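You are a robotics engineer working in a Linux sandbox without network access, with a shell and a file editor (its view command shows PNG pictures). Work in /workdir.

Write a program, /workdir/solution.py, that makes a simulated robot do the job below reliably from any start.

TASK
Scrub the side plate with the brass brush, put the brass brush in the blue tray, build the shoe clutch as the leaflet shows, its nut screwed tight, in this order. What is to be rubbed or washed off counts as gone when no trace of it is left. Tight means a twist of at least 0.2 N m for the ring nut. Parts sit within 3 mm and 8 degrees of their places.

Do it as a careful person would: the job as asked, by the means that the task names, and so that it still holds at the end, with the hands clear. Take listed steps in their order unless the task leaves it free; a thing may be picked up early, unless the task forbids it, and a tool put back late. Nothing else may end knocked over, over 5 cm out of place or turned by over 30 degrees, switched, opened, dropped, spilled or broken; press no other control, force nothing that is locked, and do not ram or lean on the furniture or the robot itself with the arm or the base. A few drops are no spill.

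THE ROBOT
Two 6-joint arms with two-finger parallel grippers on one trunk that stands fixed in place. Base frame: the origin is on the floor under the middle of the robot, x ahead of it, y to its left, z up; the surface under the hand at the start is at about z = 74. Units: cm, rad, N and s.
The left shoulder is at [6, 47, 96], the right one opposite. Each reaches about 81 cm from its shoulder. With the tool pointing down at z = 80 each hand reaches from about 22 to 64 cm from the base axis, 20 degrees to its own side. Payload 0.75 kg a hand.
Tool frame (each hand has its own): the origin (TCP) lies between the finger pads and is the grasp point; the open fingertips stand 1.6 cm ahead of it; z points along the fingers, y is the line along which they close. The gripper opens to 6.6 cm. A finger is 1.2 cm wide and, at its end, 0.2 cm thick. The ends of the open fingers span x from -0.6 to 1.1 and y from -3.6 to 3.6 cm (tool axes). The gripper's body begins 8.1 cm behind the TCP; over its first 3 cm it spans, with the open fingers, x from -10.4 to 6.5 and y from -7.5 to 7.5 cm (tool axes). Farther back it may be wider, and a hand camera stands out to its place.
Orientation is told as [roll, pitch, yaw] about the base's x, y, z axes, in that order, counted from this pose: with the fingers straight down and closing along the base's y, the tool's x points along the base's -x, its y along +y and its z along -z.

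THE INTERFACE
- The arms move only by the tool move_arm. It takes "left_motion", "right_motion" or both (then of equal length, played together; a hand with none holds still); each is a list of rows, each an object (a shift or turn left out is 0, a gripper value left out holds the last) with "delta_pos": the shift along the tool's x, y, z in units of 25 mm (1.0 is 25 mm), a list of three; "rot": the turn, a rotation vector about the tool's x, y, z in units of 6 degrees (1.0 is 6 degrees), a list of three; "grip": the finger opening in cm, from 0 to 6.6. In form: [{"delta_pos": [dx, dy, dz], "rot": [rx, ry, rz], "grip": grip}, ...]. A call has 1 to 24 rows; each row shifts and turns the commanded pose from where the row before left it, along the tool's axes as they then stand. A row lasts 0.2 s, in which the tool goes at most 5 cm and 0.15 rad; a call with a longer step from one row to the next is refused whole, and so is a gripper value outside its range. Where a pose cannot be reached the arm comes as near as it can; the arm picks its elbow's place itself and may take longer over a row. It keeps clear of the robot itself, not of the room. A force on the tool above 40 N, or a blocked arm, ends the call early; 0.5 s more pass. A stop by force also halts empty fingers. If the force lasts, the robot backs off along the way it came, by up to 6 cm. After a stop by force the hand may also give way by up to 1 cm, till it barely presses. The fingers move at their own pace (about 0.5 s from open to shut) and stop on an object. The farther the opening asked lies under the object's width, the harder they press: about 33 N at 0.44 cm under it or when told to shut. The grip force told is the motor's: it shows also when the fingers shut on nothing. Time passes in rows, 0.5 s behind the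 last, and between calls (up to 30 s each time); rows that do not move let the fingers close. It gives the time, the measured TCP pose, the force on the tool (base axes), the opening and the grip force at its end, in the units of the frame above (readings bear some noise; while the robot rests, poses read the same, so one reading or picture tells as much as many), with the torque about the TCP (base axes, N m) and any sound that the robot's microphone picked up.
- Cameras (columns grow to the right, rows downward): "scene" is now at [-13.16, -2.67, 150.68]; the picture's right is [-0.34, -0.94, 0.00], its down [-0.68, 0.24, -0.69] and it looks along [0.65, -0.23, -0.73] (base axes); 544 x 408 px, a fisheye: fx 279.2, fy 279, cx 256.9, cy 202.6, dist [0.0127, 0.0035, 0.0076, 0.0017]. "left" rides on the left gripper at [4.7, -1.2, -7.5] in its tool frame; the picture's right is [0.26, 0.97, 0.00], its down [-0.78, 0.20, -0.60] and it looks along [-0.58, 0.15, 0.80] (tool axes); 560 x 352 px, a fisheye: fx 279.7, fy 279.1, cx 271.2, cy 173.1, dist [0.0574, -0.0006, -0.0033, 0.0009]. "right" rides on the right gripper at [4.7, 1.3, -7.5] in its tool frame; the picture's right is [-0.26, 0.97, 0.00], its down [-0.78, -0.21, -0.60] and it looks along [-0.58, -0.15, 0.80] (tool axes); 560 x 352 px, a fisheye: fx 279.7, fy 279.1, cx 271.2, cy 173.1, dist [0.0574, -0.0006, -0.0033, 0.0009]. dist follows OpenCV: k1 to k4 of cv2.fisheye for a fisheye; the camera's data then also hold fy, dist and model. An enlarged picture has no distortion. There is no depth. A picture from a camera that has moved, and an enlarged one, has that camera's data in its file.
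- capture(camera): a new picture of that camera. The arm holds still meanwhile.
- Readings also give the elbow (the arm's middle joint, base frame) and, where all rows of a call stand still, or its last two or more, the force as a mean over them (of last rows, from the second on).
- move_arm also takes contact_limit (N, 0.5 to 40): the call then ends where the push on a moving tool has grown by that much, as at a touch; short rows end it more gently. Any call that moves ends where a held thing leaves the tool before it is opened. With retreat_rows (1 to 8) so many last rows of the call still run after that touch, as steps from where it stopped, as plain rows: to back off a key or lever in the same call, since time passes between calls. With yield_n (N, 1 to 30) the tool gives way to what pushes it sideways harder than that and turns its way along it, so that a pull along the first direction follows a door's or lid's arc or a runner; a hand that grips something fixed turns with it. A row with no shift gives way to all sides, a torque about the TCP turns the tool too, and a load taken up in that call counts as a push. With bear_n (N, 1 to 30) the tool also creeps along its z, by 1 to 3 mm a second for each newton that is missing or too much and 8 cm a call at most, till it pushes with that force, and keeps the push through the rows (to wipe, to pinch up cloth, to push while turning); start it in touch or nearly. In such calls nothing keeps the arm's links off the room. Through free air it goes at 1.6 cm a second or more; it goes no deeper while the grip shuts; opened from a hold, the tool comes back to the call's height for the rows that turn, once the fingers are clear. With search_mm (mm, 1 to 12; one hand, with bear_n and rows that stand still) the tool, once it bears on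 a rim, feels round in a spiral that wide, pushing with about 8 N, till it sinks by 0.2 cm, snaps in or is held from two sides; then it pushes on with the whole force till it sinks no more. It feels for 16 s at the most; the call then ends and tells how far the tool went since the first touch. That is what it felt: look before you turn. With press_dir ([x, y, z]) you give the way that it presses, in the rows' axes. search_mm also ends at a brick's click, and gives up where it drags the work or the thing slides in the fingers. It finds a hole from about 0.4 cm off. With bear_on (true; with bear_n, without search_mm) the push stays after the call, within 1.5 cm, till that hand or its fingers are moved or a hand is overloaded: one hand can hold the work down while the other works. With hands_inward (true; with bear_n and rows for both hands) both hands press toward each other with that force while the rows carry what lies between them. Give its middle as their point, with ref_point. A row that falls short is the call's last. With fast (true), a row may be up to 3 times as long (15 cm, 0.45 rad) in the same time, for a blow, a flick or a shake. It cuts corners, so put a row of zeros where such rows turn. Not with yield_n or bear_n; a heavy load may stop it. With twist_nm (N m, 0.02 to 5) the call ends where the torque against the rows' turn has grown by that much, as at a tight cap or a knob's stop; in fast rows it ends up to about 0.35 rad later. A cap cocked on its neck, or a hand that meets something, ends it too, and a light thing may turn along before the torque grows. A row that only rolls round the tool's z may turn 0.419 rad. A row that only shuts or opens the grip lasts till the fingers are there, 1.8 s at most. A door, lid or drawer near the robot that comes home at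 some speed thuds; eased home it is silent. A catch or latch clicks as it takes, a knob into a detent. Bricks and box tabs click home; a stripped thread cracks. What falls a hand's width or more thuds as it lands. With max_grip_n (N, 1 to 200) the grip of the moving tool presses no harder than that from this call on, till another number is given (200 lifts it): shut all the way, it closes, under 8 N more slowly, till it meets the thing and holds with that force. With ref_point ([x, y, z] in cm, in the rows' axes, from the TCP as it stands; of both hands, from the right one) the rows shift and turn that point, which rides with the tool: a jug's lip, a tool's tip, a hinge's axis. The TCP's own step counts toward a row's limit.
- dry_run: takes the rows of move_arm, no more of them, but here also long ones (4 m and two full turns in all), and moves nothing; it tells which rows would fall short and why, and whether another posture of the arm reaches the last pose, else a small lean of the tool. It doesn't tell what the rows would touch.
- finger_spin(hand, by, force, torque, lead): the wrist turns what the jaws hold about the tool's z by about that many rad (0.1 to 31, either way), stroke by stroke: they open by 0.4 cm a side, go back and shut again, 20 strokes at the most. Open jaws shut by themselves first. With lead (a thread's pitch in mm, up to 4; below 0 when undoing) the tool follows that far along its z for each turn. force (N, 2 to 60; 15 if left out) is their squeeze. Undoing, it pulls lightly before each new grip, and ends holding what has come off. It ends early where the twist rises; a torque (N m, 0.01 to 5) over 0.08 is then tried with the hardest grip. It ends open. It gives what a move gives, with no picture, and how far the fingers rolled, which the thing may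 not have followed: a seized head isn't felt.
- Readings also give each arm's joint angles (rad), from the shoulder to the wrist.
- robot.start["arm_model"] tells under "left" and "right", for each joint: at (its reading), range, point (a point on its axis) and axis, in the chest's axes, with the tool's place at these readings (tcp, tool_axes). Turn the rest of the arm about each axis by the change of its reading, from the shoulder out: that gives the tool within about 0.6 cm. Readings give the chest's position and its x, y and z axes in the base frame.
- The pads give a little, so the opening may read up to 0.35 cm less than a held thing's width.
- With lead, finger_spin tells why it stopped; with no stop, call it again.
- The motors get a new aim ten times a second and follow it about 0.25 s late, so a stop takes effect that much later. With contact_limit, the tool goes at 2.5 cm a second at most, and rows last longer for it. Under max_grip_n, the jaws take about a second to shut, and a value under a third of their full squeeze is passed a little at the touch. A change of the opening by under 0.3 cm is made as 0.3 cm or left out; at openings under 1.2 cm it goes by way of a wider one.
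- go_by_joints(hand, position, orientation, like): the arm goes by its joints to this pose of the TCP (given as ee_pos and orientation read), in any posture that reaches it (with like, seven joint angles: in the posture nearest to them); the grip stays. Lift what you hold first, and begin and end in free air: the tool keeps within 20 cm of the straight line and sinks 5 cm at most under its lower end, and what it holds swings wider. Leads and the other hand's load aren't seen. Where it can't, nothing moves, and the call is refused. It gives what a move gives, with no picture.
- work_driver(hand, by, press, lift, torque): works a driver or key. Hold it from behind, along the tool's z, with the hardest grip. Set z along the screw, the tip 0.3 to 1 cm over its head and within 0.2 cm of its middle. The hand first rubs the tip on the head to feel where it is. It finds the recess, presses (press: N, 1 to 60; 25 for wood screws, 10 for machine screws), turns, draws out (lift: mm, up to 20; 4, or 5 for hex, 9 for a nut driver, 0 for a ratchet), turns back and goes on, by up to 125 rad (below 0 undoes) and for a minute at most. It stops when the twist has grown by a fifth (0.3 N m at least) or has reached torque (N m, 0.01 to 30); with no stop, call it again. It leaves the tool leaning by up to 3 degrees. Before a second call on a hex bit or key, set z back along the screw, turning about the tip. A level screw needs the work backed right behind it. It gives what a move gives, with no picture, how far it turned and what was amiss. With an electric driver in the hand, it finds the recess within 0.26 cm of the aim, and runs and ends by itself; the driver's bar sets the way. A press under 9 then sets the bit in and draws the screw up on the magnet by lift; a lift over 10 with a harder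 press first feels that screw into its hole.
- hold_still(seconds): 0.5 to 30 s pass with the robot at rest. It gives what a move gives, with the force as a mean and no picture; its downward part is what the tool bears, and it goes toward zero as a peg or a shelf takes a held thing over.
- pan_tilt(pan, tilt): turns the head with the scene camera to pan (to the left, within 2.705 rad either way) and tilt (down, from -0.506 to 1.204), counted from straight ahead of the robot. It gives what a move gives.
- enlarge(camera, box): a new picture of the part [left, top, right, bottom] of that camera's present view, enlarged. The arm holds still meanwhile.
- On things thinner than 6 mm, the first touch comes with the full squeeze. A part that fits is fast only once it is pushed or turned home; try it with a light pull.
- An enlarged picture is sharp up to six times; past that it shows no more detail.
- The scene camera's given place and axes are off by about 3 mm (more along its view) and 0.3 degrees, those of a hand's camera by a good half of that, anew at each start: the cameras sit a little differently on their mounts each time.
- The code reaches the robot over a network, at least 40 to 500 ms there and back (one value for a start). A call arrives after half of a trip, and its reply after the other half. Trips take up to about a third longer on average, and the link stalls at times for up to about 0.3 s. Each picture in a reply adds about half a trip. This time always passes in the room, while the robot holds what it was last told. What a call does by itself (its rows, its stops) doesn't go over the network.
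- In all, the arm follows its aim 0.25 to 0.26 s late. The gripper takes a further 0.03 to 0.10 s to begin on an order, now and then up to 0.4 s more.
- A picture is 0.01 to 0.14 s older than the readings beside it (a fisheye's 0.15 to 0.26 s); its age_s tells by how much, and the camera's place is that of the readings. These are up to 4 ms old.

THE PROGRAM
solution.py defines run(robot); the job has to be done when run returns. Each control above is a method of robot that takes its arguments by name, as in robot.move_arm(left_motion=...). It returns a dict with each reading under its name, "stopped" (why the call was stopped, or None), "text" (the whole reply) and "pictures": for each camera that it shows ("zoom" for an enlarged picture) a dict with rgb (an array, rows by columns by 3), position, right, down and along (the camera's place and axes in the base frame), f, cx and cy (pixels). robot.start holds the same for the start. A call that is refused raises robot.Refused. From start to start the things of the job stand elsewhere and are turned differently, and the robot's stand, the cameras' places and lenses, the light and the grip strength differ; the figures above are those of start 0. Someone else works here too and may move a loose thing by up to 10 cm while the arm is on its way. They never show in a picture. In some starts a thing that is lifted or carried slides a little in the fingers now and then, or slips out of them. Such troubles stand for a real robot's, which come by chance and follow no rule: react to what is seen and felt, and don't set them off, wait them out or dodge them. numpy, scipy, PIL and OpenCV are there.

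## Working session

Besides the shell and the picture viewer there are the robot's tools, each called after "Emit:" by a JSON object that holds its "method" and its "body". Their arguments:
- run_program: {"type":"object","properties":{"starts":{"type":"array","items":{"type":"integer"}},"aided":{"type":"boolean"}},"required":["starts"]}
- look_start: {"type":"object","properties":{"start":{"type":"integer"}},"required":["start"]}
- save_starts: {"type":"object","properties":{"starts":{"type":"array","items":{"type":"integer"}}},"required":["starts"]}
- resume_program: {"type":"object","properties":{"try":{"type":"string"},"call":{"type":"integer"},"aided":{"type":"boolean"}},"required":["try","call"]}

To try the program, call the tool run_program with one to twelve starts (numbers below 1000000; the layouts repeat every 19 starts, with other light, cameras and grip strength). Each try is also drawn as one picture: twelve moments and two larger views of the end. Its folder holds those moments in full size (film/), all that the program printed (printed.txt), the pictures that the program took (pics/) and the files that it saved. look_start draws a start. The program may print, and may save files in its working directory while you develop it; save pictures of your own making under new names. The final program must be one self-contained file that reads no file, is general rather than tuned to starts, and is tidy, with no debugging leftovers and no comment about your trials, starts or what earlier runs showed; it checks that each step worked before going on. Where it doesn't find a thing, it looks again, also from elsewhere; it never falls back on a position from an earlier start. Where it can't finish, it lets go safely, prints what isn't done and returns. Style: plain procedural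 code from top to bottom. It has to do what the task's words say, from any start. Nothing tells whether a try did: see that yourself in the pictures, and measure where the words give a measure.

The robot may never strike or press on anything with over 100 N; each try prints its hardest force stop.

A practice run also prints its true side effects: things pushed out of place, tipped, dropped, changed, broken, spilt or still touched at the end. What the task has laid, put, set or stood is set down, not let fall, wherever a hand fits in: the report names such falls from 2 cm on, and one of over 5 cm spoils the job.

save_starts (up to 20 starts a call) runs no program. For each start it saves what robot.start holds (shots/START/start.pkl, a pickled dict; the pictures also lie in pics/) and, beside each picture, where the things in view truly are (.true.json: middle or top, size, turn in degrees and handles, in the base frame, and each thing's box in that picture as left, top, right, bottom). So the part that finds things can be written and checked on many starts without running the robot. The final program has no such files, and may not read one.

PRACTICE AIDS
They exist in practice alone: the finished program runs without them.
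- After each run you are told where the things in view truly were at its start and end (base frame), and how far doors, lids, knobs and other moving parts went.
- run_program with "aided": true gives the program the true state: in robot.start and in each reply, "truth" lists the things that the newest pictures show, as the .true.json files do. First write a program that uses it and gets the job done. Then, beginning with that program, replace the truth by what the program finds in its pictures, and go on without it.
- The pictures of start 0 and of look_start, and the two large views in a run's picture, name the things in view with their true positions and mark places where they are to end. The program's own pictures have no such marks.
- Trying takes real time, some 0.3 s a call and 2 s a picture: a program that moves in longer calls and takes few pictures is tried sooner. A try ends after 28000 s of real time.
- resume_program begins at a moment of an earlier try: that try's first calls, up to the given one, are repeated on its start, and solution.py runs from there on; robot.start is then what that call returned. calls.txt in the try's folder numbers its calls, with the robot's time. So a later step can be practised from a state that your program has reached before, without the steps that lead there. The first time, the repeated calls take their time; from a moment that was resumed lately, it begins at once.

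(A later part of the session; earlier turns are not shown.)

```bash
cd /workdir && cat src/f_plan.py src/g_hands.py
```

```text
# ---------------------------------------------------------------- choosing grasps and ways

TIP = np.array([0.28, 0.0, 1.66])  # the middle between the fingertips, in the tool's frame
STAND_OFF = 4.5


def finger_points(opening):
    """Points on the two fingers, in the tool's frame."""
    points = []
    for back in (0, 0.5, 1.1, 1.8, 2.5, 3.1, 3.7, 4.3, 4.9, 5.7, 6.6):
        xs = np.linspace(-0.205 - 0.36 * back, 0.757 + 0.21 * back, 3 + int(0.7 * back))
        points += [(x, opening / 2 + min(0.29 + 0.42 * back, 2.8), TIP[2] - back) for x in xs]
        points += [(x, opening / 2 + 0.02 + 0.096 * back, TIP[2] - back) for x in xs[[0, -1]]]
    return np.array([points, np.array(points) * [1, -1, 1]])


def body_points():
    """Points on the gripper's body, its camera and its camera bracket."""
    boxes = [((-3, 3, 4), (-7.5, 7.5, 8), (-11, -8.1, 2)), ((-10.4, -4.8, 4), (-2.6, 2.6, 3), (-13, -8.1, 2)),
             ((4.3, 6.5, 2), (-2.6, 2.6, 3), (-11, -8.1, 2)), ((3.6, 5.6, 2), (-2.4, 2.4, 3), (-6.9, -6.9, 1)),
             ((-3.2, 2.6, 3), (-6.3, 6.3, 6), (-6.3, -6.3, 1)), ((-3.5, 3.5, 2), (-4, 4, 2), (-20, -14, 3))]
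    return np.vstack([list(itertools.product(*(np.linspace(*span) for span in box))) for box in boxes])


BODY = body_points()


def placed(poses, points):
    """The same points in each of a stack of poses."""
    return np.einsum("nij,kj->nki", poses[:, :3, :3], points) + poses[:, None, :3, 3]


def hand_gaps(tools, opening, things):
    """For each tool pose, the least gap between the things and the fingers, and the body."""
    fingers = gap_to(things, placed(tools, finger_points(opening).reshape(-1, 3))).min(1)
    return fingers, gap_to(things, placed(tools, BODY)).min(1)


PAD = np.vstack([line(a, b, 0.05)[:, :3] for a, b in itertools.pairwise([(-1.5, 0, -2), (-0.205, 0, 1.66), (0.757, 0, 1.66), (1.51, 0, -2)])])


def pinches(point, closing, width, pitches, cost=0.0):
    """Grasps (the tool's pose in the thing's frame, width, cost) with the pads on either side of a point."""
    for pitch, flip in itertools.product(rad(pitches), (1, -1)):
        z = turn(pitch * closing) @ -UP
        axes = np.c_[np.cross(flip * closing, z), flip * closing, z]
        tip = point + 0.6 * np.sin(pitch) * np.cross(UP, closing)
        yield frame(tip - axes @ TIP, axes), width, cost + 0.25 * np.sin(pitch) ** 2 + 0.1 * (axes[2, 0] > 0.1)


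def wall_pinches(angle, inner, outer, top, depth, lean, cost=0.0):
    """Grasps across a curved wall, so deep below its top, with the hand leaning outward to clear the shaft.

    The inner pad bears on the wall with both its edges, so the wall centres itself on that chord."""
    outward, ahead = polar(1, angle), polar(1, angle + 90)
    for pose, _, total in pinches(O, outward, 0, SWINGS, cost):
        pad = apply(pose, PAD)
        rise = top - depth - pad[:, 2].min()
        span = pad[pad[:, 2] + rise < top] @ ahead
        chord = np.sqrt(inner ** 2 - np.ptp(span) ** 2 / 4)
        pose = shifted(pose, (chord + outer) / 2 * outward - (span.min() + span.max()) / 2 * ahead + rise * UP)
        yield turned_about(pose, polar(chord, angle, top), rad(lean) * ahead), round(outer - chord, 1), total


def grasp_table(*groups):
    poses, widths, costs = zip(*itertools.chain(*groups))
    return dict(pose=np.array(poses), width=np.array(widths), cost=np.array(costs))


def some(grasps, which):
    return {key: values[which] for key, values in grasps.items()}


def both_ways(*pitches):
    return sorted({sign * pitch for pitch in pitches for sign in (1, -1)})


SWINGS = both_ways(0, 12, 24, 33, 40, 47, 54)
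ALL_ROUND = SWINGS + both_ways(60, 120, 130, 140, 150, 165, 180)
GRASPS = {
    "shoe": grasp_table(*(wall_pinches(a, 2.443, 4.895, SHOE_HEIGHT, 0.75, 5, abs(a - 38) / 150) for a in range(20, 66, 9))),
    "plate": grasp_table(*(wall_pinches(a, 1.87, 4.8, 0.2, 0.57, 13) for a in range(0, 360, 3) if a % 120 > 90)),
    "drum": grasp_table(*(pinches(3.45 * UP, polar(1, a), 4.0, SWINGS) for a in range(0, 180, 10))),
    "nut": grasp_table(*(pinches(0.62 * UP, polar(1, a), 2.81, ALL_ROUND) for a in range(0, 180, 10))),
    "brush": grasp_table(*(pinches([x, 0, 2.0], polar(1, 90), 1.6, SWINGS, abs(x + 2) / 30) for x in (-5.5, -2))),
}


def opening_for(width):
    return min(OPEN, width + 1.5)


def reach_ease(hand, tools, rise):
    """1 where the arm has room to spare at these poses, above and behind them; below 0 where it has none."""
    rooms = [joint_room(hand, poses) for poses in (tools, raised_by(tools, rise), backed_off(tools, STAND_OFF))]
    return np.where(tools[..., 2, 2] < -0.45, np.minimum(np.min(rooms, 0) / 0.25, 1), -9)


def grasp_ease(hand, name, poses, grasps, rise=2.0, play=None):
    """As reach_ease, for grasps of a thing at these poses, counting also the room around the hand."""
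    tools = poses @ grasps["pose"]
    ease = reach_ease(hand, tools, rise)
    for width in np.unique(grasps["width"]):
        which = np.flatnonzero((ease > -0.3) & (grasps["width"] == width))
        if len(which):
            things = things_near(tools[which, :3, 3].mean(0), 20 + np.ptp(tools[which, :3, 3], axis=0).max(), but=[name])
            opening = opening_for(width) if play is None else width + play
            fingers, body = hand_gaps(tools[which], opening, things)
            behind = hand_gaps(backed_off(tools[which], 2.0), opening, things)[0]
            ease[which] = np.min([ease[which], (np.minimum(fingers, behind) - 0.03) / 0.22, (body - 0.3) / 1.2], 0)
    return ease


def goal_options(name, goals, grasps, rise, hands):
    """For each hand, the ease of each grasp at the goal that suits it best, and that goal's number."""
    options = {}
    for hand in hands:
        eases = np.array([reach_ease(hand, goal @ grasps["pose"], rise) for goal in goals])
        for k in range(len(goals)):
            worthwhile = (eases[k] > -0.3) & (eases[k] >= np.sort(eases, 0)[-min(3, len(goals))])
            eases[k, ~worthwhile] = -9
            eases[k, worthwhile] = grasp_ease(hand, name, goals[k], some(grasps, worthwhile), rise, 0.15)
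        options[hand] = (eases.max(0), eases.argmax(0))
    return options


def free_spots(name):
    """Upright poses of a thing on the board or on the table to its left, well clear of the other things."""
    thing = world[name][0]
    lying = rot_y(rad(-5.5)) if thing is BRUSH else UPRIGHT
    lift = -apply(frame(axes=lying), thing["skin"] - thing["middle"])[:, 2].min()
    others = things_near(O, np.inf, but=[name, "board"]) + [(dict(BOARD, boxes=BOARD["boxes"][2:]), pose_of("board"))]
    found = []
    for low, high, z in (((-15, -25), (15, 25), 0.0), ((-21, 27.5), (1, 41), TABLE_Z - BOARD_Z)):
        spots = np.array([posed_at(thing, np.array([x, y, z + lift]), rot_z(rad(yaw)) @ lying)
                          for x in np.arange(low[0] + 2, high[0], 2.5) for y in np.arange(low[1] + 3, high[1], 2.5)
                          for yaw in range(0, 360, 90 if thing["period"] == 0 else 15)])
        points = placed(spots, thing["skin"][::1 + len(thing["skin"]) // 40])
        inside = ((points[..., :2] > low) & (points[..., :2] < high)).all((1, 2))
        points[..., 2] = 1.2
        found += list(pose_of("board") @ spots[inside][gap_to(others, apply(pose_of("board"), points[inside])).min(1) > 1.8])
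    return np.array(found)


def plan_move(name, goals, final_grasps, rise, hands=HANDS, detours=2):
    """The next move that brings a thing to one of the goals, by way of free spots if need be.

    Gives (merit, hand, grasp, pose to bring it to, whether that is a goal)."""
    finals = goal_options(name, goals, final_grasps, rise, hands)
    plans = [(-9, None, None, None, False)]
    for hand, (ease, goal) in finals.items():
        usable = np.flatnonzero(ease > -0.3)
        grasps = some(final_grasps, usable)
        both = np.minimum(ease[usable], grasp_ease(hand, name, pose_of(name), grasps))
        merits = np.where(both > 0, both + 0.45, 3 * both) - grasps["cost"]
        plans += [(merits[k], hand, some(grasps, k), goals[goal[usable[k]]], True) for k in np.argsort(-merits)[:1]]
    if max(plan[0] for plan in plans) < 0.95:
        plans += plans_by_spot(name, finals, final_grasps, detours)
    return max(plans, key=lambda plan: plan[0])


def plans_by_spot(name, finals, final_grasps, detours):
    """Moves that set a thing down where one of the final grasps can take it."""
    spots, grasps = free_spots(name), GRASPS[world[name][0]["name"]]

    def best_few(hand, table, ease):
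        return [(hand, table, k, ease[k]) for k in np.argsort(table["cost"] - ease)[:24] if ease[k] > -0.2]

    def best_at_spots(options):
        merits = np.array([np.minimum(ease, reach_ease(hand, spots @ table["pose"][k], 2.0)) - table["cost"][k]
                           for hand, table, k, ease in options])
        return merits.max(0), [options[k] for k in merits.argmax(0)]

    def merit_at(spot, hand, table, k, ease):
        return min(ease, grasp_ease(hand, name, spot, some(table, [k]))[0]) - table["cost"][k]

    firsts = [o for hand in HANDS for o in best_few(hand, grasps, grasp_ease(hand, name, pose_of(name), grasps))]
    seconds = [o for hand, (ease, _) in finals.items() for o in best_few(hand, final_grasps, ease)]
    if not (firsts and seconds and len(spots)):
        return []
    (first_merit, first), (second_merit, second) = best_at_spots(firsts), best_at_spots(seconds)
    way = 0.002 * norm(spots[:, :3, 3] - pose_of(name)[:3, 3], axis=1)
    plans = []
    for s in np.argsort(way - np.minimum(first_merit, second_merit) - 0.2 * (first_merit + second_merit))[:60]:
        merits, (hand, table, k, _) = (merit_at(spots[s], *first[s]), merit_at(spots[s], *second[s])), first[s]
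        plans.append((0.8 * min(merits) + 0.2 * max(merits) - way[s], hand, some(table, k), spots[s], False))
    if detours > 1 and max(plan[0] for plan in plans) < 0.3:
        good = [s for s in np.argsort(-second_merit)[:300:10] if merit_at(spots[s], *second[s]) > 0.4]
        if good:
            merit, hand, grasp, spot, _ = plan_move(name, spots[good], grasps, 2.0, HANDS, 1)
            plans.append((min(merit, 1) - 0.4, hand, grasp, spot, False))
    return plans


def raised(hand, pose, z):
    """The pose lifted to height z, and drawn toward the shoulder as far as the arm needs."""
    if z <= pose[2, 3]:
        return pose
    pose = raised_by(pose, z - pose[2, 3])
    for _ in range(20):
        if joints_for(hand, as_read(hand, pose))[2] < 0.75:
            pose = shifted(pose, polar(-0.5, np.degrees(bearing(hand, pose[:3, 3]))))
    return pose


def hand_points(hand, opening=None):
    """Points on the hand and on its load, in the tool's frame."""
    arm = arms[hand]
    load = [apply(arm["in_hand"], world[arm["holds"]][0]["skin"])] if arm["holds"] else []
    return np.vstack([BODY, *finger_points(opening or arm["width"]), *load])


def travel(robot, hand, goal, opening=None):
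    """Go to a true pose by the lowest way that keeps the hand and its load clear of everything."""
    start, points = tool_pose(hand), hand_points(hand, opening)
    things, best = things_near(O, np.inf, but=[arms[hand]["holds"]]), (-np.inf, None)
    for z in (0, 83, 87, 91, 95, 100):
        corners = [start, raised(hand, start, z), raised(hand, goal, z), goal]
        path = [pose for a, b in zip(corners, corners[1:]) if a is not b for pose in by_joints(hand, a, b)]
        poses = np.array([start] + [between(a, b, share) for a, b in zip([start] + path, path) for share in (0.33, 0.67, 1)])
        gaps = gap_to(things, placed(poses, points)).min(1)
        wanted = np.minimum(*(gaps[end] + 0.25 * norm(poses[:, :3, 3] - poses[end, :3, 3], axis=1) for end in (0, -1)))
        best = max(best, ((gaps - np.minimum(wanted, 2.5)).min() - 0.005 * z, path), key=lambda way: way[0])
        if best[0] + 0.005 * z > -0.3:
            break
    move(robot, hand, best[1], opening)


def park(robot, hand):
    if norm(tool_pose(hand)[:3, 3] - park_pose(hand)[:3, 3]) > 4:
        travel(robot, hand, park_pose(hand))


# ---------------------------------------------------------------- looking, taking and putting down

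def hand_mask(picture, clouds):
    mask = np.zeros(picture["rgb"].shape[:2], np.uint8)
    for points in clouds:
        cv2.fillConvexPoly(mask, cv2.convexHull(np.round(project(picture, points)).astype(np.int32)), 1)
    return cv2.dilate(mask, np.ones((9, 9)))


def hand_picture(robot, hand, point, radius):
    arm, tool = arms[hand], tool_pose(hand)
    picture = zoom(robot, hand, seen_from(arm["lens"], tool @ arm["mount"]), point, radius)
    picture["mask"] = hand_mask(picture, apply(tool, finger_points(arm["width"])))
    return picture


def near_guesses(picture, thing, pose, reach):
    sight = unit(apply(pose, thing["middle"]) - picture["position"])
    return [shifted(pose, share * reach * sight) for share in ((-0.5, 0, 0.5) if reach > 1 else (0,))]


def see_thing(picture, name, reach):
    """Where a thing that lies within reach of its expected place appears in a hand's picture."""
    thing, pose = world[name]
    others = things_near(middle_of(name), thing["radius"], but=[name, "board", "surroundings"])
    pose, quality = fit(picture, thing, near_guesses(picture, thing, pose, reach), reach, others, (1.0, 0.1))
    if quality < 0.35:
        raise Failed(f"the {name} is not where it was seen")
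    return pose


def see_load(picture, hand):
    """Find how the held thing lies in the hand; it may have slid, or swung about the pads."""
    arm = arms[hand]
    thing, view = world[arm["holds"]][0], seen_from(picture, arm["mount"])
    slack = (0.4, 0.2, 0.4, 0.1, 0.25, 0.15)
    best = fit(view, thing, [arm["in_hand"]], 0.4, (), slack)
    if best[1] < 0.6:
        guesses = [turned_about(arm["in_hand"], TIP, rad([0, swing, spin])) for swing in range(-36, 37, 9) for spin in (-10, 0, 10)]
        best = max(best, fit(view, thing, guesses, 1.0, (), slack, 5), key=lambda found: found[1])
    if best[1] < 0.35:
        raise Failed(f"the {arm['holds']} is not seen in the {hand} hand")
    arm["in_hand"] = best[0]
    carry_along(hand)


def look_at_load(robot, hand):
    name = arms[hand]["holds"]
    point = (middle_of(name) + apply(tool_pose(hand), TIP)) / 2
    see_load(hand_picture(robot, hand, point, world[name][0]["radius"] + 1.5), hand)


def look_at(robot, hand, fixture, reach=0.4):
    """Find where the hand truly is by a thing that stands still, and how its load lies in it."""
    load = arms[hand]["holds"]
    picture = hand_picture(robot, hand, (middle_of(fixture) + middle_of(load or fixture)) / 2, 9)
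    if load:
        see_load(picture, hand)
    correct_hand(hand, pose_of(fixture) @ inverse(see_thing(picture, fixture, reach)) @ tool_pose(hand))


def viewpoint(hand, tool):
    """A pose drawn back along the camera's line of sight till the hand and its load are well clear."""
    away, points = unit(0.35 * UP - (tool @ arms[hand]["mount"])[:3, 2]), hand_points(hand)
    things = things_near(tool[:3, 3], 25, but=[arms[hand]["holds"]])
    poses = [shifted(tool, distance * away) for distance in range(3, 13)]
    return next((pose for pose in poses if gap_to(things, apply(pose, points)).min() > 2), poses[-1])


def go(robot, hand, tool, opening=None):
    move(robot, hand, straight(tool_pose(hand), tool), opening)


def take(robot, hand, name, grasp):
    """Take a thing by sight and lift it."""
    arm, thing = arms[hand], world[name][0]

    def look(reach):
        point = (middle_of(name) + apply(pose_of(name) @ grasp["pose"], TIP)) / 2
        seen = see_thing(hand_picture(robot, hand, point, thing["radius"] + reach + 1), name, reach)
        too_high = apply(seen, thing["middle"])[2] - middle_of(name)[2]
        world[name] = (thing, raised_by(seen, -too_high))
        correct_hand(hand, raised_by(tool_pose(hand), -too_high))
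        return pose_of(name) @ grasp["pose"]

    travel(robot, hand, backed_off(pose_of(name) @ grasp["pose"], STAND_OFF), opening_for(grasp["width"]))
    go(robot, hand, backed_off(look(2.5), 2.2))
    tool = look(0.7)
    for _ in range(3):
        follow(robot, hand, straight(tool_pose(hand), tool))
        tool = look(0.5)
        beside, above = norm((tool_pose(hand) - tool)[:2, 3]), (tool_pose(hand) - tool)[2, 3]
        if beside < 0.3 and -0.25 < above < 0.1:
            break
    in_hand = inverse(tool_pose(hand)) @ pose_of(name)
    set_grip(robot, hand, 0)
    if not -0.7 < arm["width"] - grasp["width"] < 0.4:
        raise Failed(f"the fingers shut to {arm['width']:.1f} cm on the {name}")
    arm.update(holds=name, in_hand=shifted(inverse(grasp["pose"]), (in_hand - inverse(grasp["pose"]))[:3, 3] * [1, 0, 1]))
    move(robot, hand, [raised_by(tool_pose(hand), rise) for rise in (0.2, 0.5, 0.9, 1.6, 2.5)])
    look_at_load(robot, hand)


def let_go(robot, hand, play=1.4):
    """Open the fingers by so much and draw them back."""
    arm = arms[hand]
    arm["holds"] = None
    set_grip(robot, hand, arm["width"] + play)
    follow(robot, hand, straight(tool_pose(hand), raised_by(backed_off(tool_pose(hand), 3.5), 0.5)))


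def put_down(robot, hand, pose):
    """Set the load down in a pose; the arm is soft, so it may aim a little too low."""
    arm = arms[hand]
    travel(robot, hand, raised_by(pose, 2.5) @ inverse(arm["in_hand"]))
    look_at_load(robot, hand)
    go(robot, hand, raised_by(pose, 1.2) @ inverse(arm["in_hand"]))
    follow(robot, hand, straight(tool_pose(hand), raised_by(pose, -0.3) @ inverse(arm["in_hand"]), 0.5))
    world[arm["holds"]] = (world[arm["holds"]][0], pose)
    let_go(robot, hand)


def use_hand(robot, hand):
    park(robot, HANDS[hand == "left"])


def fetch(robot, name, goals, grasps, rise, hands=HANDS):
    """Get a thing into a hand that can bring it to one of the goals. Gives that hand and goal."""
    if name not in world:
        raise Failed(f"the {name} is not in sight")
    for _ in range(4):
        merit, hand, grasp, pose, is_goal = plan_move(name, goals, grasps, rise, hands)
        if merit < -0.6:
            raise Failed(f"no hand can take the {name} where it is to go")
        use_hand(robot, hand)
        take(robot, hand, name, grasp)
        if is_goal:
            return hand, pose
        put_down(robot, hand, pose)
    raise Failed(f"the {name} was set down and taken again to no avail")
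```

```bash
cd /workdir && cat src/h_scrub.py src/i_build.py src/y_main.py; cat log_tail.py exp2.py which.py build.py
```

```text
# ---------------------------------------------------------------- scrubbing

BRISTLES = np.array([6.35, 0.0, 0.0])
HEAD_GRASP = some(grasp_table(pinches(BRISTLES + 1.15 * UP, polar(1, 90), 1.3, [-5])), [0])
SCRUB = dict(depth=0.4, tilt=0.0, radius=3.5, rounds=3, rows=3)


def brush_on_plate(azimuth, yaw, rise, side=0.0, tilt=0.0):
    """The bristles on the plate's ring at an azimuth; with the same yaw, the handle lies across the centre."""
    axes = rot_z(rad(yaw)) @ rot_y(rad(tilt))
    point = pose_of("plate")[:3, 3] + polar(SCRUB["radius"], azimuth, 0.2 + rise) + polar(side, azimuth + 90)
    return frame(point - axes @ BRISTLES, axes)


def scrub_plate(robot):
    if "plate" not in world:
        raise Failed("the plate is not in sight")
    hand, _ = fetch(robot, "brush", [brush_on_plate(a, a, 0.5) for a in range(0, 360, 30)], HEAD_GRASP, 3.0, ["left"])
    arm = arms[hand]

    def tool(*place):
        return brush_on_plate(*place) @ inverse(arm["in_hand"])

    neutral = min(range(0, 360, 3), key=lambda a: abs(joints_for(hand, as_read(hand, tool(a, a, 0)))[5]))
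    places = sorted((wrap(np.degrees(yaw_of(pose_of("plate"))) + 60 * k - neutral, 360), k % 2) for k in range(6))
    for number in range(SCRUB["rounds"]):
        for count, (angle, unsupported) in enumerate(places[::(-1) ** number]):
            azimuth, yaw, tilt = neutral + angle, neutral + np.clip(angle, -158, 158), SCRUB["tilt"] * unsupported
            if not count:
                travel(robot, hand, tool(azimuth, yaw, 3.0, 0, tilt))
                look_at(robot, hand, "plate", 2.5)
            move(robot, hand, by_joints(hand, tool_pose(hand), tool(azimuth, yaw, 1.2, 0, tilt)))
            look_at(robot, hand, "plate", 0.8)
            follow(robot, hand, straight(tool_pose(hand), tool(azimuth, yaw, -SCRUB["depth"], 0, tilt), 0.6))
            sides = 2.4 * np.sin(np.pi / SCRUB["rows"] * np.arange(1, 8 * SCRUB["rows"] + 1))
            follow(robot, hand, [tool(azimuth, yaw, -SCRUB["depth"], side, tilt) for side in sides])
            scrubbed(robot, hand)
            go(robot, hand, tool(azimuth, yaw, 1.2))
        inspect_plate(robot, hand)


def scrubbed(robot, hand):
    pass


def inspect_plate(robot, hand):
    travel(robot, hand, shifted(tool_pose(hand), [-2, 14, 8]))
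    zoom(robot, "scene", head["lens"], middle_of("plate"), 6)


def stow_brush(robot):
    goals = [pose_of("tray") @ frame((0, 0, 0.45), rot_z(rad(a)) @ rot_y(rad(-2))) for a in (0, 180)]
    hand = next((hand for hand in HANDS if arms[hand]["holds"] == "brush"), None)
    if hand:
        goal = max(goals, key=lambda goal: joint_room(hand, goal @ inverse(arms[hand]["in_hand"])))
    else:
        hand, goal = fetch(robot, "brush", goals, GRASPS["brush"], 4.0)
    travel(robot, hand, raised_by(goal, 5) @ inverse(arms[hand]["in_hand"]))
    look_at(robot, hand, "tray", 2.0)
    put_down(robot, hand, goal)


# ---------------------------------------------------------------- building the clutch

PLATE_SEAT, DRUM_SEAT, DRUM_WEB, SHAFT_STEP = DISC_TOP + SHOE_HEIGHT, 3.4, 2.45, 8.04
NUT_SEAT, THREAD_TOP, THREAD_PITCH = DRUM_SEAT + DRUM_HEIGHT, 9.2, 0.175
HOLES = {"shoe": [polar(PIN_CIRCLE, 0), polar(PIN_CIRCLE, 72)], "plate": [polar(PIN_CIRCLE, a) for a in (0, 120, 240)],
         "drum": [O], "nut": [O]}


def on_holder(z, degrees=0.0):
    return pose_of("holder") @ frame(z * UP, rot_z(rad(degrees)))


def at_height(goal, z):
    return raised_by(goal, pose_of("holder")[2, 3] + z - goal[2, 3])


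def misfit(name, goal):
    """How far beside and how far above their places the holes of a part are, at the worst."""
    holes = HOLES[world[name][0]["name"]]
    error = apply(pose_of(name), holes) - apply(goal, holes)
    return norm(error[:, :2], axis=1).max(), error[:, 2].max()


def load_to(hand, pose):
    """The tool pose that brings the load to a pose, if the arm can get there."""
    tool = pose @ inverse(arms[hand]["in_hand"])
    if joint_room(hand, tool) < -0.1:
        raise Failed(f"the {arms[hand]['holds']} lies so in the hand that its place is out of reach")
    return tool


def hover(robot, hand, goal, look, tolerance):
    """Bring the load to a pose in free air, correcting by sight till its holes are in line."""
    for _ in range(5):
        settle(robot, hand, load_to(hand, goal))
        look()
        if misfit(arms[hand]["holds"], goal)[0] < tolerance:
            break


def sink(robot, hand, goal, look):
    """Lower the load straight down, then if need be toward the goal and harder. Gives whether it went down."""
    name = arms[hand]["holds"]
    for extra in (0.0, 0.3):
        aim = raised_by(goal, -extra) if extra else raised_by(pose_of(name), (goal - pose_of(name))[2, 3])
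        follow(robot, hand, straight(tool_pose(hand), load_to(hand, aim), 0.35))
        look()
        if misfit(name, goal)[1] < 0.3:
            return True
    return False


def slip_over(robot, hand, goal, top, depth, look, tolerance=0.07):
    """Bring the holes of the load over pins that end at height top, and so deep onto them."""
    for _ in range(4):
        hover(robot, hand, at_height(goal, top + 0.4), look, tolerance)
        if sink(robot, hand, at_height(goal, top - depth), look):
            return
        follow(robot, hand, [raised_by(tool_pose(hand), 0.5)])
    raise Failed(f"the {arms[hand]['holds']} does not go on")


def approach_holder(robot, hand, goal):
    travel(robot, hand, viewpoint(hand, load_to(hand, goal)))
    look_at(robot, hand, "holder", 2.5)
    travel(robot, hand, load_to(hand, goal))
    look_at(robot, hand, "holder", 0.8)


def check_seat(robot, hand, name, seat):
    """Look whether a part that was let go lies in its seat, and count it as built if so."""
    part, bare = world.pop(name)[0], world["holder"]
    built[name] = (part, inverse(bare[1]) @ seat)
    whole = (assembly_shape(), bare[1])
    del built[name]
    picture = hand_picture(robot, hand, middle_of("holder"), 7)
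    seen, _ = fit(picture, whole[0], [whole[1]], 0.8, (), (0.5, 0.05))
    picture = seen_from(picture, whole[1] @ inverse(seen) @ camera_pose(picture))
    world[name] = (part, seat)
    world[name] = (part, see_thing(picture, name, 0.8))
    beside, above = misfit(name, seat)
    if beside > 0.2 or above > 0.2:
        raise Failed(f"the {name} lies {beside:.1f} cm beside and {above:.1f} cm above its seat")
    built[name] = (world.pop(name)[0], inverse(bare[1]) @ seat)
    world["holder"] = whole


def fit_shoe(robot):
    taken = [yaw_of(seat) for _, seat in built.values()]
    goals = [on_holder(DISC_TOP + 0.6, a) for a in (0, 120, 240) if all(abs(wrap(rad(a) - b)) > 1 for b in taken)]
    name = next((name for name in SHOES if name in world), None)
    if not name:
        raise Failed("no loose shoe is in sight")
    hand, goal = fetch(robot, name, goals, GRASPS["shoe"], 3.0)

    def look():
        look_at(robot, hand, "holder")

    approach_holder(robot, hand, at_height(goal, PIN_TOP + 1.3))
    slip_over(robot, hand, goal, PIN_TOP, 0.7, look)
    if not any(sink(robot, hand, goal, look) for _ in range(3)):
        raise Failed(f"the {name} does not go on its second pin")
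    let_go(robot, hand, 0.7)
    check_seat(robot, hand, name, at_height(goal, DISC_TOP))


def fit_plate(robot):
    hand, goal = fetch(robot, "plate", [on_holder(PIN_TOP - 0.35, a) for a in (0, 120, 240)], GRASPS["plate"], 6.0)

    def look():
        look_at(robot, hand, "holder")

    approach_holder(robot, hand, at_height(goal, SHAFT_TOP + 1.0))
    hover(robot, hand, at_height(goal, SHAFT_TOP + 0.5), look, 0.3)
    go(robot, hand, load_to(hand, at_height(goal, PIN_TOP + 1.5)))
    look()
    slip_over(robot, hand, goal, PIN_TOP, 0.55, look)
    let_go(robot, hand, 0.7)
    check_seat(robot, hand, "plate", at_height(goal, PLATE_SEAT))


def look_from_head(robot, hand):
    """Find where the hand truly is by its load, seen from the head; its height is taken as known."""
    arm, tool = arms[hand], tool_pose(hand)
    thing, pose = world[arm["holds"]]
    picture = zoom(robot, "scene", head["lens"], middle_of(arm["holds"]) - 3 * UP, 11)
    picture["mask"] = hand_mask(picture, [*apply(tool, finger_points(arm["width"])), apply(tool, BODY)])
    seen, quality = fit(picture, thing, [pose], 1.5, (), (0.5, 0.5, 0.5, 0.06, 0.06, 0.001))
    if quality < 0.35:
        raise Failed(f"the {arm['holds']} is not clear to see")
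    middle = on_plane(picture, project(picture, apply(seen, thing["middle"])), middle_of(arm["holds"])[2])
    correct_hand(hand, posed_at(thing, middle, seen[:3, :3]) @ inverse(arm["in_hand"]))


def fit_drum(robot):
    hand, goal = fetch(robot, "drum", [on_holder(DRUM_SEAT, a) for a in range(0, 360, 10)], GRASPS["drum"], 7.5)

    def look():
        look_at_load(robot, hand)
        look_from_head(robot, hand)

    travel(robot, hand, load_to(hand, at_height(goal, SHAFT_TOP + 1.2)))
    look()
    slip_over(robot, hand, goal, SHAFT_TOP - DRUM_WEB + 0.3, 1.3, look, 0.12)
    for z in (SHAFT_STEP - DRUM_WEB - 0.9, DRUM_SEAT):
        if not any(sink(robot, hand, at_height(goal, z), look) for _ in range(3)):
            break
    let_go(robot, hand)
    check_seat(robot, hand, "drum", goal)


def fit_nut(robot):
    """Set the nut on the end of the shaft, till it rests on the thread."""
    goals = [on_holder(THREAD_TOP + NUT_HEIGHT / 2, a) @ posed_at(NUT, O, way) for a in range(0, 360, 10) for way in (UPRIGHT, OVERTURNED)]
    hand, goal = fetch(robot, "nut", goals, GRASPS["nut"], 2.5)
    if goal[2, 2] < 0:
        flip = posed_at(NUT, NUT["middle"], OVERTURNED)
        goal, arms[hand]["in_hand"] = goal @ flip, arms[hand]["in_hand"] @ flip
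        carry_along(hand)

    def look():
        look_at(robot, hand, "holder")

    approach_holder(robot, hand, at_height(goal, SHAFT_TOP + 1.6))
    slip_over(robot, hand, goal, SHAFT_TOP, 0.7, look)
    let_go(robot, hand)
    check_seat(robot, hand, "nut", goal)


def longest_stroke(nut):
    """The hand and grasp that can turn the nut farthest at one go, and the nut's yaw at both ends."""
    yaws, strokes = rad(np.arange(-270, 270, 3)), []
    poses = np.array([frame(nut[:3, 3], rot_z(yaw)) for yaw in yaws])
    things = things_near(nut[:3, 3], 30, but=["nut"])
    for hand, (grasp, _, _) in itertools.product(HANDS, pinches(0.7 * UP, polar(1, 0), 0, (33, 40, 45, 50, 55))):
        fingers, body = hand_gaps(poses @ grasp, OPEN, things)
        elbow = joints_for(hand, as_read(hand, poses @ grasp))[:, 2]
        free = (joint_room(hand, poses @ grasp) > 0.03) & (elbow > 0.6) & (fingers > 0.2) & (body > 1.5)
        for is_free, run in itertools.groupby(range(len(yaws)), free.__getitem__):
            run = list(run)[:50]
            if is_free:
                strokes.append((len(run) - 10 * grasp[2, 2] - 10 * (grasp[2, 0] > 0), hand, grasp, yaws[run[-1]], yaws[run[0]]))
    if not strokes:
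        raise Failed("no hand can turn the nut")
    return max(strokes, key=lambda stroke: stroke[0])[1:]


def screw_nut(robot):
    """Turn the nut down stroke by stroke, about its own axis, till it is tight."""
    height = built.pop("nut")[1][2, 3] if "nut" in built else pose_of("nut")[2, 3] - pose_of("holder")[2, 3]
    world.update(holder=(assembly_shape(), pose_of("holder")), nut=(NUT, on_holder(height)))
    hand, grasp, first, last = longest_stroke(on_holder(NUT_SEAT))
    arm, advance, errors = arms[hand], THREAD_PITCH * (first - last) / (2 * np.pi), {}

    def nut_at(yaw, z):
        return frame(on_holder(z)[:3, 3], rot_z(yaw))

    def stroke(*ends):
        """The way between two places of the nut (yaw, height); the arm's error differs from end to end."""
        read = []
        for yaw, z in ends:
            arm.update(errors.get(yaw, {}))
            read.append(as_read(hand, nut_at(yaw, z) @ grasp) @ inverse(grasp))
        return [as_true(hand, between(*read, share) @ grasp) for share in np.linspace(0, 1, int((first - last) / 0.135) + 2)[1:]]

    def look(yaw):
        look_at(robot, hand, "holder", 0.6 if yaw in errors else 1.5)
        errors[yaw] = dict(offset=arm["offset"], twist=arm["twist"])

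    use_hand(robot, hand)
    travel(robot, hand, backed_off(nut_at(first, height) @ grasp, 3.0), 4.6)
    look_at(robot, hand, "holder", 2.5)
    go(robot, hand, nut_at(first, height) @ grasp)
    for count in range(45):
        world["nut"] = (NUT, nut_at(first, height))
        for _ in range(3):
            look(first)
            if norm((tool_pose(hand) - pose_of("nut") @ grasp)[:3, 3]) < 0.2:
                break
            follow(robot, hand, [pose_of("nut") @ grasp])
        set_grip(robot, hand, 0)
        arm.update(holds="nut", in_hand=inverse(grasp))
        free = follow(robot, hand, stroke((first, height - 0.05), (last, height - advance - 0.1)), twist_nm=0.3)
        if free:
            look(last)
            height = pose_of("nut")[2, 3] - pose_of("holder")[2, 3]
            misfit("nut", nut_at(last, NUT_SEAT))
        arm["holds"] = None
        set_grip(robot, hand, 4.6)
        if not free:
            break
        move(robot, hand, stroke((last, height + 0.1), (first, height)))
    let_go(robot, hand, 0.4)


# ---------------------------------------------------------------- the job

def get_ready(robot):
    wake_arms(robot)
    for hand in HANDS:
        move(robot, hand, by_joints(hand, tool_pose(hand), park_pose(hand)), OPEN)
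        if arms[hand]["calibration"] < 0.8:
            calibrate_camera(hand, robot.capture(camera=hand)["pictures"][hand])
    robot.pan_tilt(pan=0.03, tilt=0.9)
    head["lens"] = robot.capture(camera="scene")["pictures"]["scene"]


def clear_view(robot):
    for hand in HANDS:
        park(robot, hand)
    survey(robot)


# ---- development only
import pickle, time as _time, os as _os
_LOG = open("log.txt", "w"); _N = [0, 0.0]
np.set_printoptions(precision=2, suppress=True, linewidth=200)
def say(*a):
    print(f"[{_N[0]} {_N[1]:.0f}]", *a, file=_LOG, flush=True)
class Spy:
    def __init__(s, r): s.r = r; s.start = r.start; s.Refused = r.Refused; s.last = r.start
    def __getattr__(s, n):
        def call(**k):
            rep = getattr(s.r, n)(**k); _N[0] += 1; _N[1] = rep.get("t", _N[1])
            if "left_ee_pos" in rep: s.last = rep
            odd = [l for l in rep["text"].split("\n") if not l.startswith(("left_", "right_", "t:", "chest", "head pan", "truth")) and "joints allow" not in l and n not in ("enlarge", "capture")]
            if rep.get("stopped") or odd: say("  !", n, rep.get("stopped"), " | ".join(odd)[:400])
            return rep
        return call
def _state(): return dict(arms={h: {k: v for k, v in a.items() if k != "lens"} for h, a in arms.items()}, world={n: (t["name"], p) for n, (t, p) in world.items()}, built={n: (t["name"], p) for n, (t, p) in built.items()})
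_zoom = zoom
def zoom(robot, camera, lens, point, radius):
    p = _zoom(robot, camera, lens, point, radius); p["n"] = _N[0]
    q = {k: v for k, v in p.items() if k != "rgb"}; q["jpg"] = cv2.imencode(".jpg", p["rgb"], [1, 97])[1]
    with open("looks.pkl", "ab") as f: pickle.dump(dict(n=_N[0], camera=camera, pic=q, state=_state()), f)
    return p
_fit = fit
def fit(picture, thing, guesses, reach, *a, **k):
    pose, q = _fit(picture, thing, guesses, reach, *a, **k)
    g = min(guesses, key=lambda g: norm(g - pose))
    if "mask" in picture: say("    fit", thing["name"], f"q{q:.2f}", "d", apply(pose, thing["middle"]) - apply(g, thing["middle"]), "r", np.degrees(turn_vector(pose @ inverse(g))).round(1), len(guesses))
    with open("looks.pkl", "ab") as f: pickle.dump(dict(fit=picture.get("n"), name=thing["name"], pose=inverse(camera_pose(picture)) @ pose, q=q), f)
    return pose, q
_follow = follow
def follow(robot, hand, path, opening=None, **o):
    a = arms[hand]; w0 = a["way"].copy(); s = tool_pose(hand); ok = _follow(robot, hand, path, opening, **o); T = tool_pose(hand)
    dq = (joints_for(hand, a["read"]) - joints_for(hand, as_read(hand, path[-1]))) * 1000
    say("  move", hand[0], len(path), "to", path[-1][:3, 3], "by", path[-1][:3, 3] - s[:3, 3], "err", T[:3, 3] - path[-1][:3, 3], "dq", " ".join(f"{d:.0f}{'*' if x != y else ''}" for d, x, y in zip(dq, w0, a["way"])), "F", np.round(robot.last[hand + "_contact_force"]), f"w{a['width']:.2f} e{joints_for(hand, a['read'])[2]:.2f} tz{robot.last[hand + '_torque'][2]:.2f}", "" if ok else "STOP")
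    return ok
def _traced(name, show=None):
    f = globals()[name]
    def g(*a, **k):
        say(name, *[x for x in a if isinstance(x, (str, float, int))]); t = _time.process_time()
        try: r = f(*a, **k)
        except Failed as e: say(name, "FAILED", e); raise
        if show: say("   ->", name, show(a, r), f"cpu{_time.process_time() - t:.1f}")
        return r
    globals()[name] = g
def _pit(T): return f"p{np.degrees(np.arccos(-T[2, 2])):.0f}{'f' if T[2, 0] > .1 else ''}"
_traced("plan_move", lambda a, r: "none" if not r[1] else f"{r[1]} merit {r[0]:.2f} {_pit(pose_of(a[0]) @ r[2]['pose'])}>{_pit(r[3] @ r[2]['pose'])} to {r[3][:3, 3]} yaw {np.degrees(yaw_of(r[3])):.0f} goal {r[4]}")
_traced("survey", lambda a, r: {n: (middle_of(n).round(1).tolist(), round(np.degrees(lean_of(pose_of(n))))) for n in world if n not in ("surroundings",)})
_traced("take", lambda a, r: f"w {arms[a[1]]['width']} of {a[3]['width']} in hand d {apply(arms[a[1]]['in_hand'] @ a[3]['pose'], TIP) - TIP} r {np.degrees(turn_vector(arms[a[1]]['in_hand'] @ a[3]['pose'])).round(1)}")
_traced("longest_stroke", lambda a, r: f"{r[0]} {_pit(r[1])} {np.degrees(r[2:])}")
for _n in ("put_down", "let_go", "park", "check_seat", "slip_over", "sink", "approach_holder"): _traced(_n)
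_correct = correct_hand
def correct_hand(hand, T):
    _correct(hand, T); a = arms[hand]; say("    hand", hand[0], "off", a["offset"], "twist", np.degrees(turn_vector(a["twist"])).round(1), "band", (a["band"] * 1000).round())
_misfit = misfit
def misfit(name, goal):
    r = _misfit(name, goal); holes = HOLES[world[name][0]["name"]]
    say("    misfit", f"z{goal[2, 3] - BOARD_Z:.2f}", *(apply(pose_of(name), holes) - apply(goal, holes)), "r", np.degrees(turn_vector(pose_of(name) @ inverse(goal))).round(1))
    return r
import traceback
def attempt(robot, f, *a):
    say("=====", f.__name__)
    try: f(robot, *a); say("OK", f.__name__); return True
    except Exception as e:
        say("FAILED", f.__name__, traceback.format_exc()[-500:] if not isinstance(e, Failed) else e)
        return False
def tell(robot, *names):
    r = robot.capture(camera="scene")
    say("truth", [(t["name"][:12], t.get("centre"), t.get("yaw"), t.get("tilt")) for t in r.get("truth", []) if any(n in t["name"] for n in names)])
def scrubbed(robot, hand):
    look_at(robot, hand, "plate", .8); say("bristles", apply(inverse(pose_of("plate")) @ pose_of("brush"), [(4.6, 0, 0), (8.1, 0, 0)]).ravel())
def lift_plate(robot):
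    _, hand, grasp, pose, _ = plan_move("plate", [on_holder(PIN_TOP - 0.35, a) for a in (0, 120, 240)], GRASPS["plate"], 6.0)
    take(robot, hand, "plate", grasp)
    put_down(robot, hand, max((s for s in free_spots("plate")), key=lambda s: joint_room(hand, s @ grasp["pose"]) - .01 * norm(s[:3, 3] - pose_of("plate")[:3, 3])) @ frame(.4 * UP))
def flat_plate(robot):
    G = grasp_table(*(wall_pinches(a, 1.87, 4.8, 0.2, 0.15, 0) for a in range(0, 360, 15))); G = some(G, G["pose"][:, 2, 2] < -.999)
    hand, k = max(((h, k) for h in HANDS for k in range(len(G["cost"]))), key=lambda o: grasp_ease(o[0], "plate", raised_by(pose_of("plate"), .5), some(G, [o[1]]))[0])
    use_hand(robot, hand); g = some(G, k); g["pose"] = raised_by(g["pose"], -.15); take(robot, hand, "plate", g)
    put_down(robot, hand, pose_of("board") @ frame(PLATE_STAND, rot_z(rad(30))))
def run(robot):
    robot = Spy(robot); key = round(robot.start["left_ee_pos"][0], 2); which, opts = WHICH[key]; SCRUB.update(opts)
    get_ready(robot); survey(robot)
    for step in which:
        if not attempt(robot, globals()[step]): break
        if step not in ("scrub_plate", "fit_nut") and not attempt(robot, clear_view): break
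        if step in ("fit_drum", "fit_nut", "screw_nut"): tell(robot, "drum", "nut", "holder")
WHICH={35.77: (['scrub_plate', 'stow_brush', 'lift_plate', 'flat_plate'], {}), 32.71: (['scrub_plate', 'stow_brush', 'lift_plate', 'flat_plate'], {'depth': 0.9}), 33.45: (['scrub_plate', 'stow_brush', 'lift_plate', 'flat_plate'], {'tilt': 2.5}), 36.23: (['scrub_plate', 'stow_brush', 'lift_plate', 'flat_plate'], {'radius': 4.0, 'depth': 0.15}), 35.07: (['fit_shoe', 'fit_shoe', 'fit_shoe', 'fit_plate', 'fit_drum', 'fit_nut', 'screw_nut'], {}), 31.33: (['fit_shoe', 'fit_shoe', 'fit_shoe', 'fit_plate', 'fit_drum', 'fit_nut', 'screw_nut'], {}), 31.08: (['fit_shoe', 'fit_shoe', 'fit_shoe', 'fit_plate', 'fit_drum', 'fit_nut', 'screw_nut'], {}), 33.15: (['fit_shoe', 'fit_shoe', 'fit_shoe', 'fit_plate', 'fit_drum', 'fit_nut', 'screw_nut'], {})}
import glob,sys
src=''.join(open(f).read() for f in sorted(glob.glob('/workdir/src/[a-y]_*.py')))
for f in sys.argv[1:]: src+='\n'+open(f).read()
open('/workdir/solution.py','w').write(src.rstrip()+'\n')
print(len(src.split('\n')),'lines')
```

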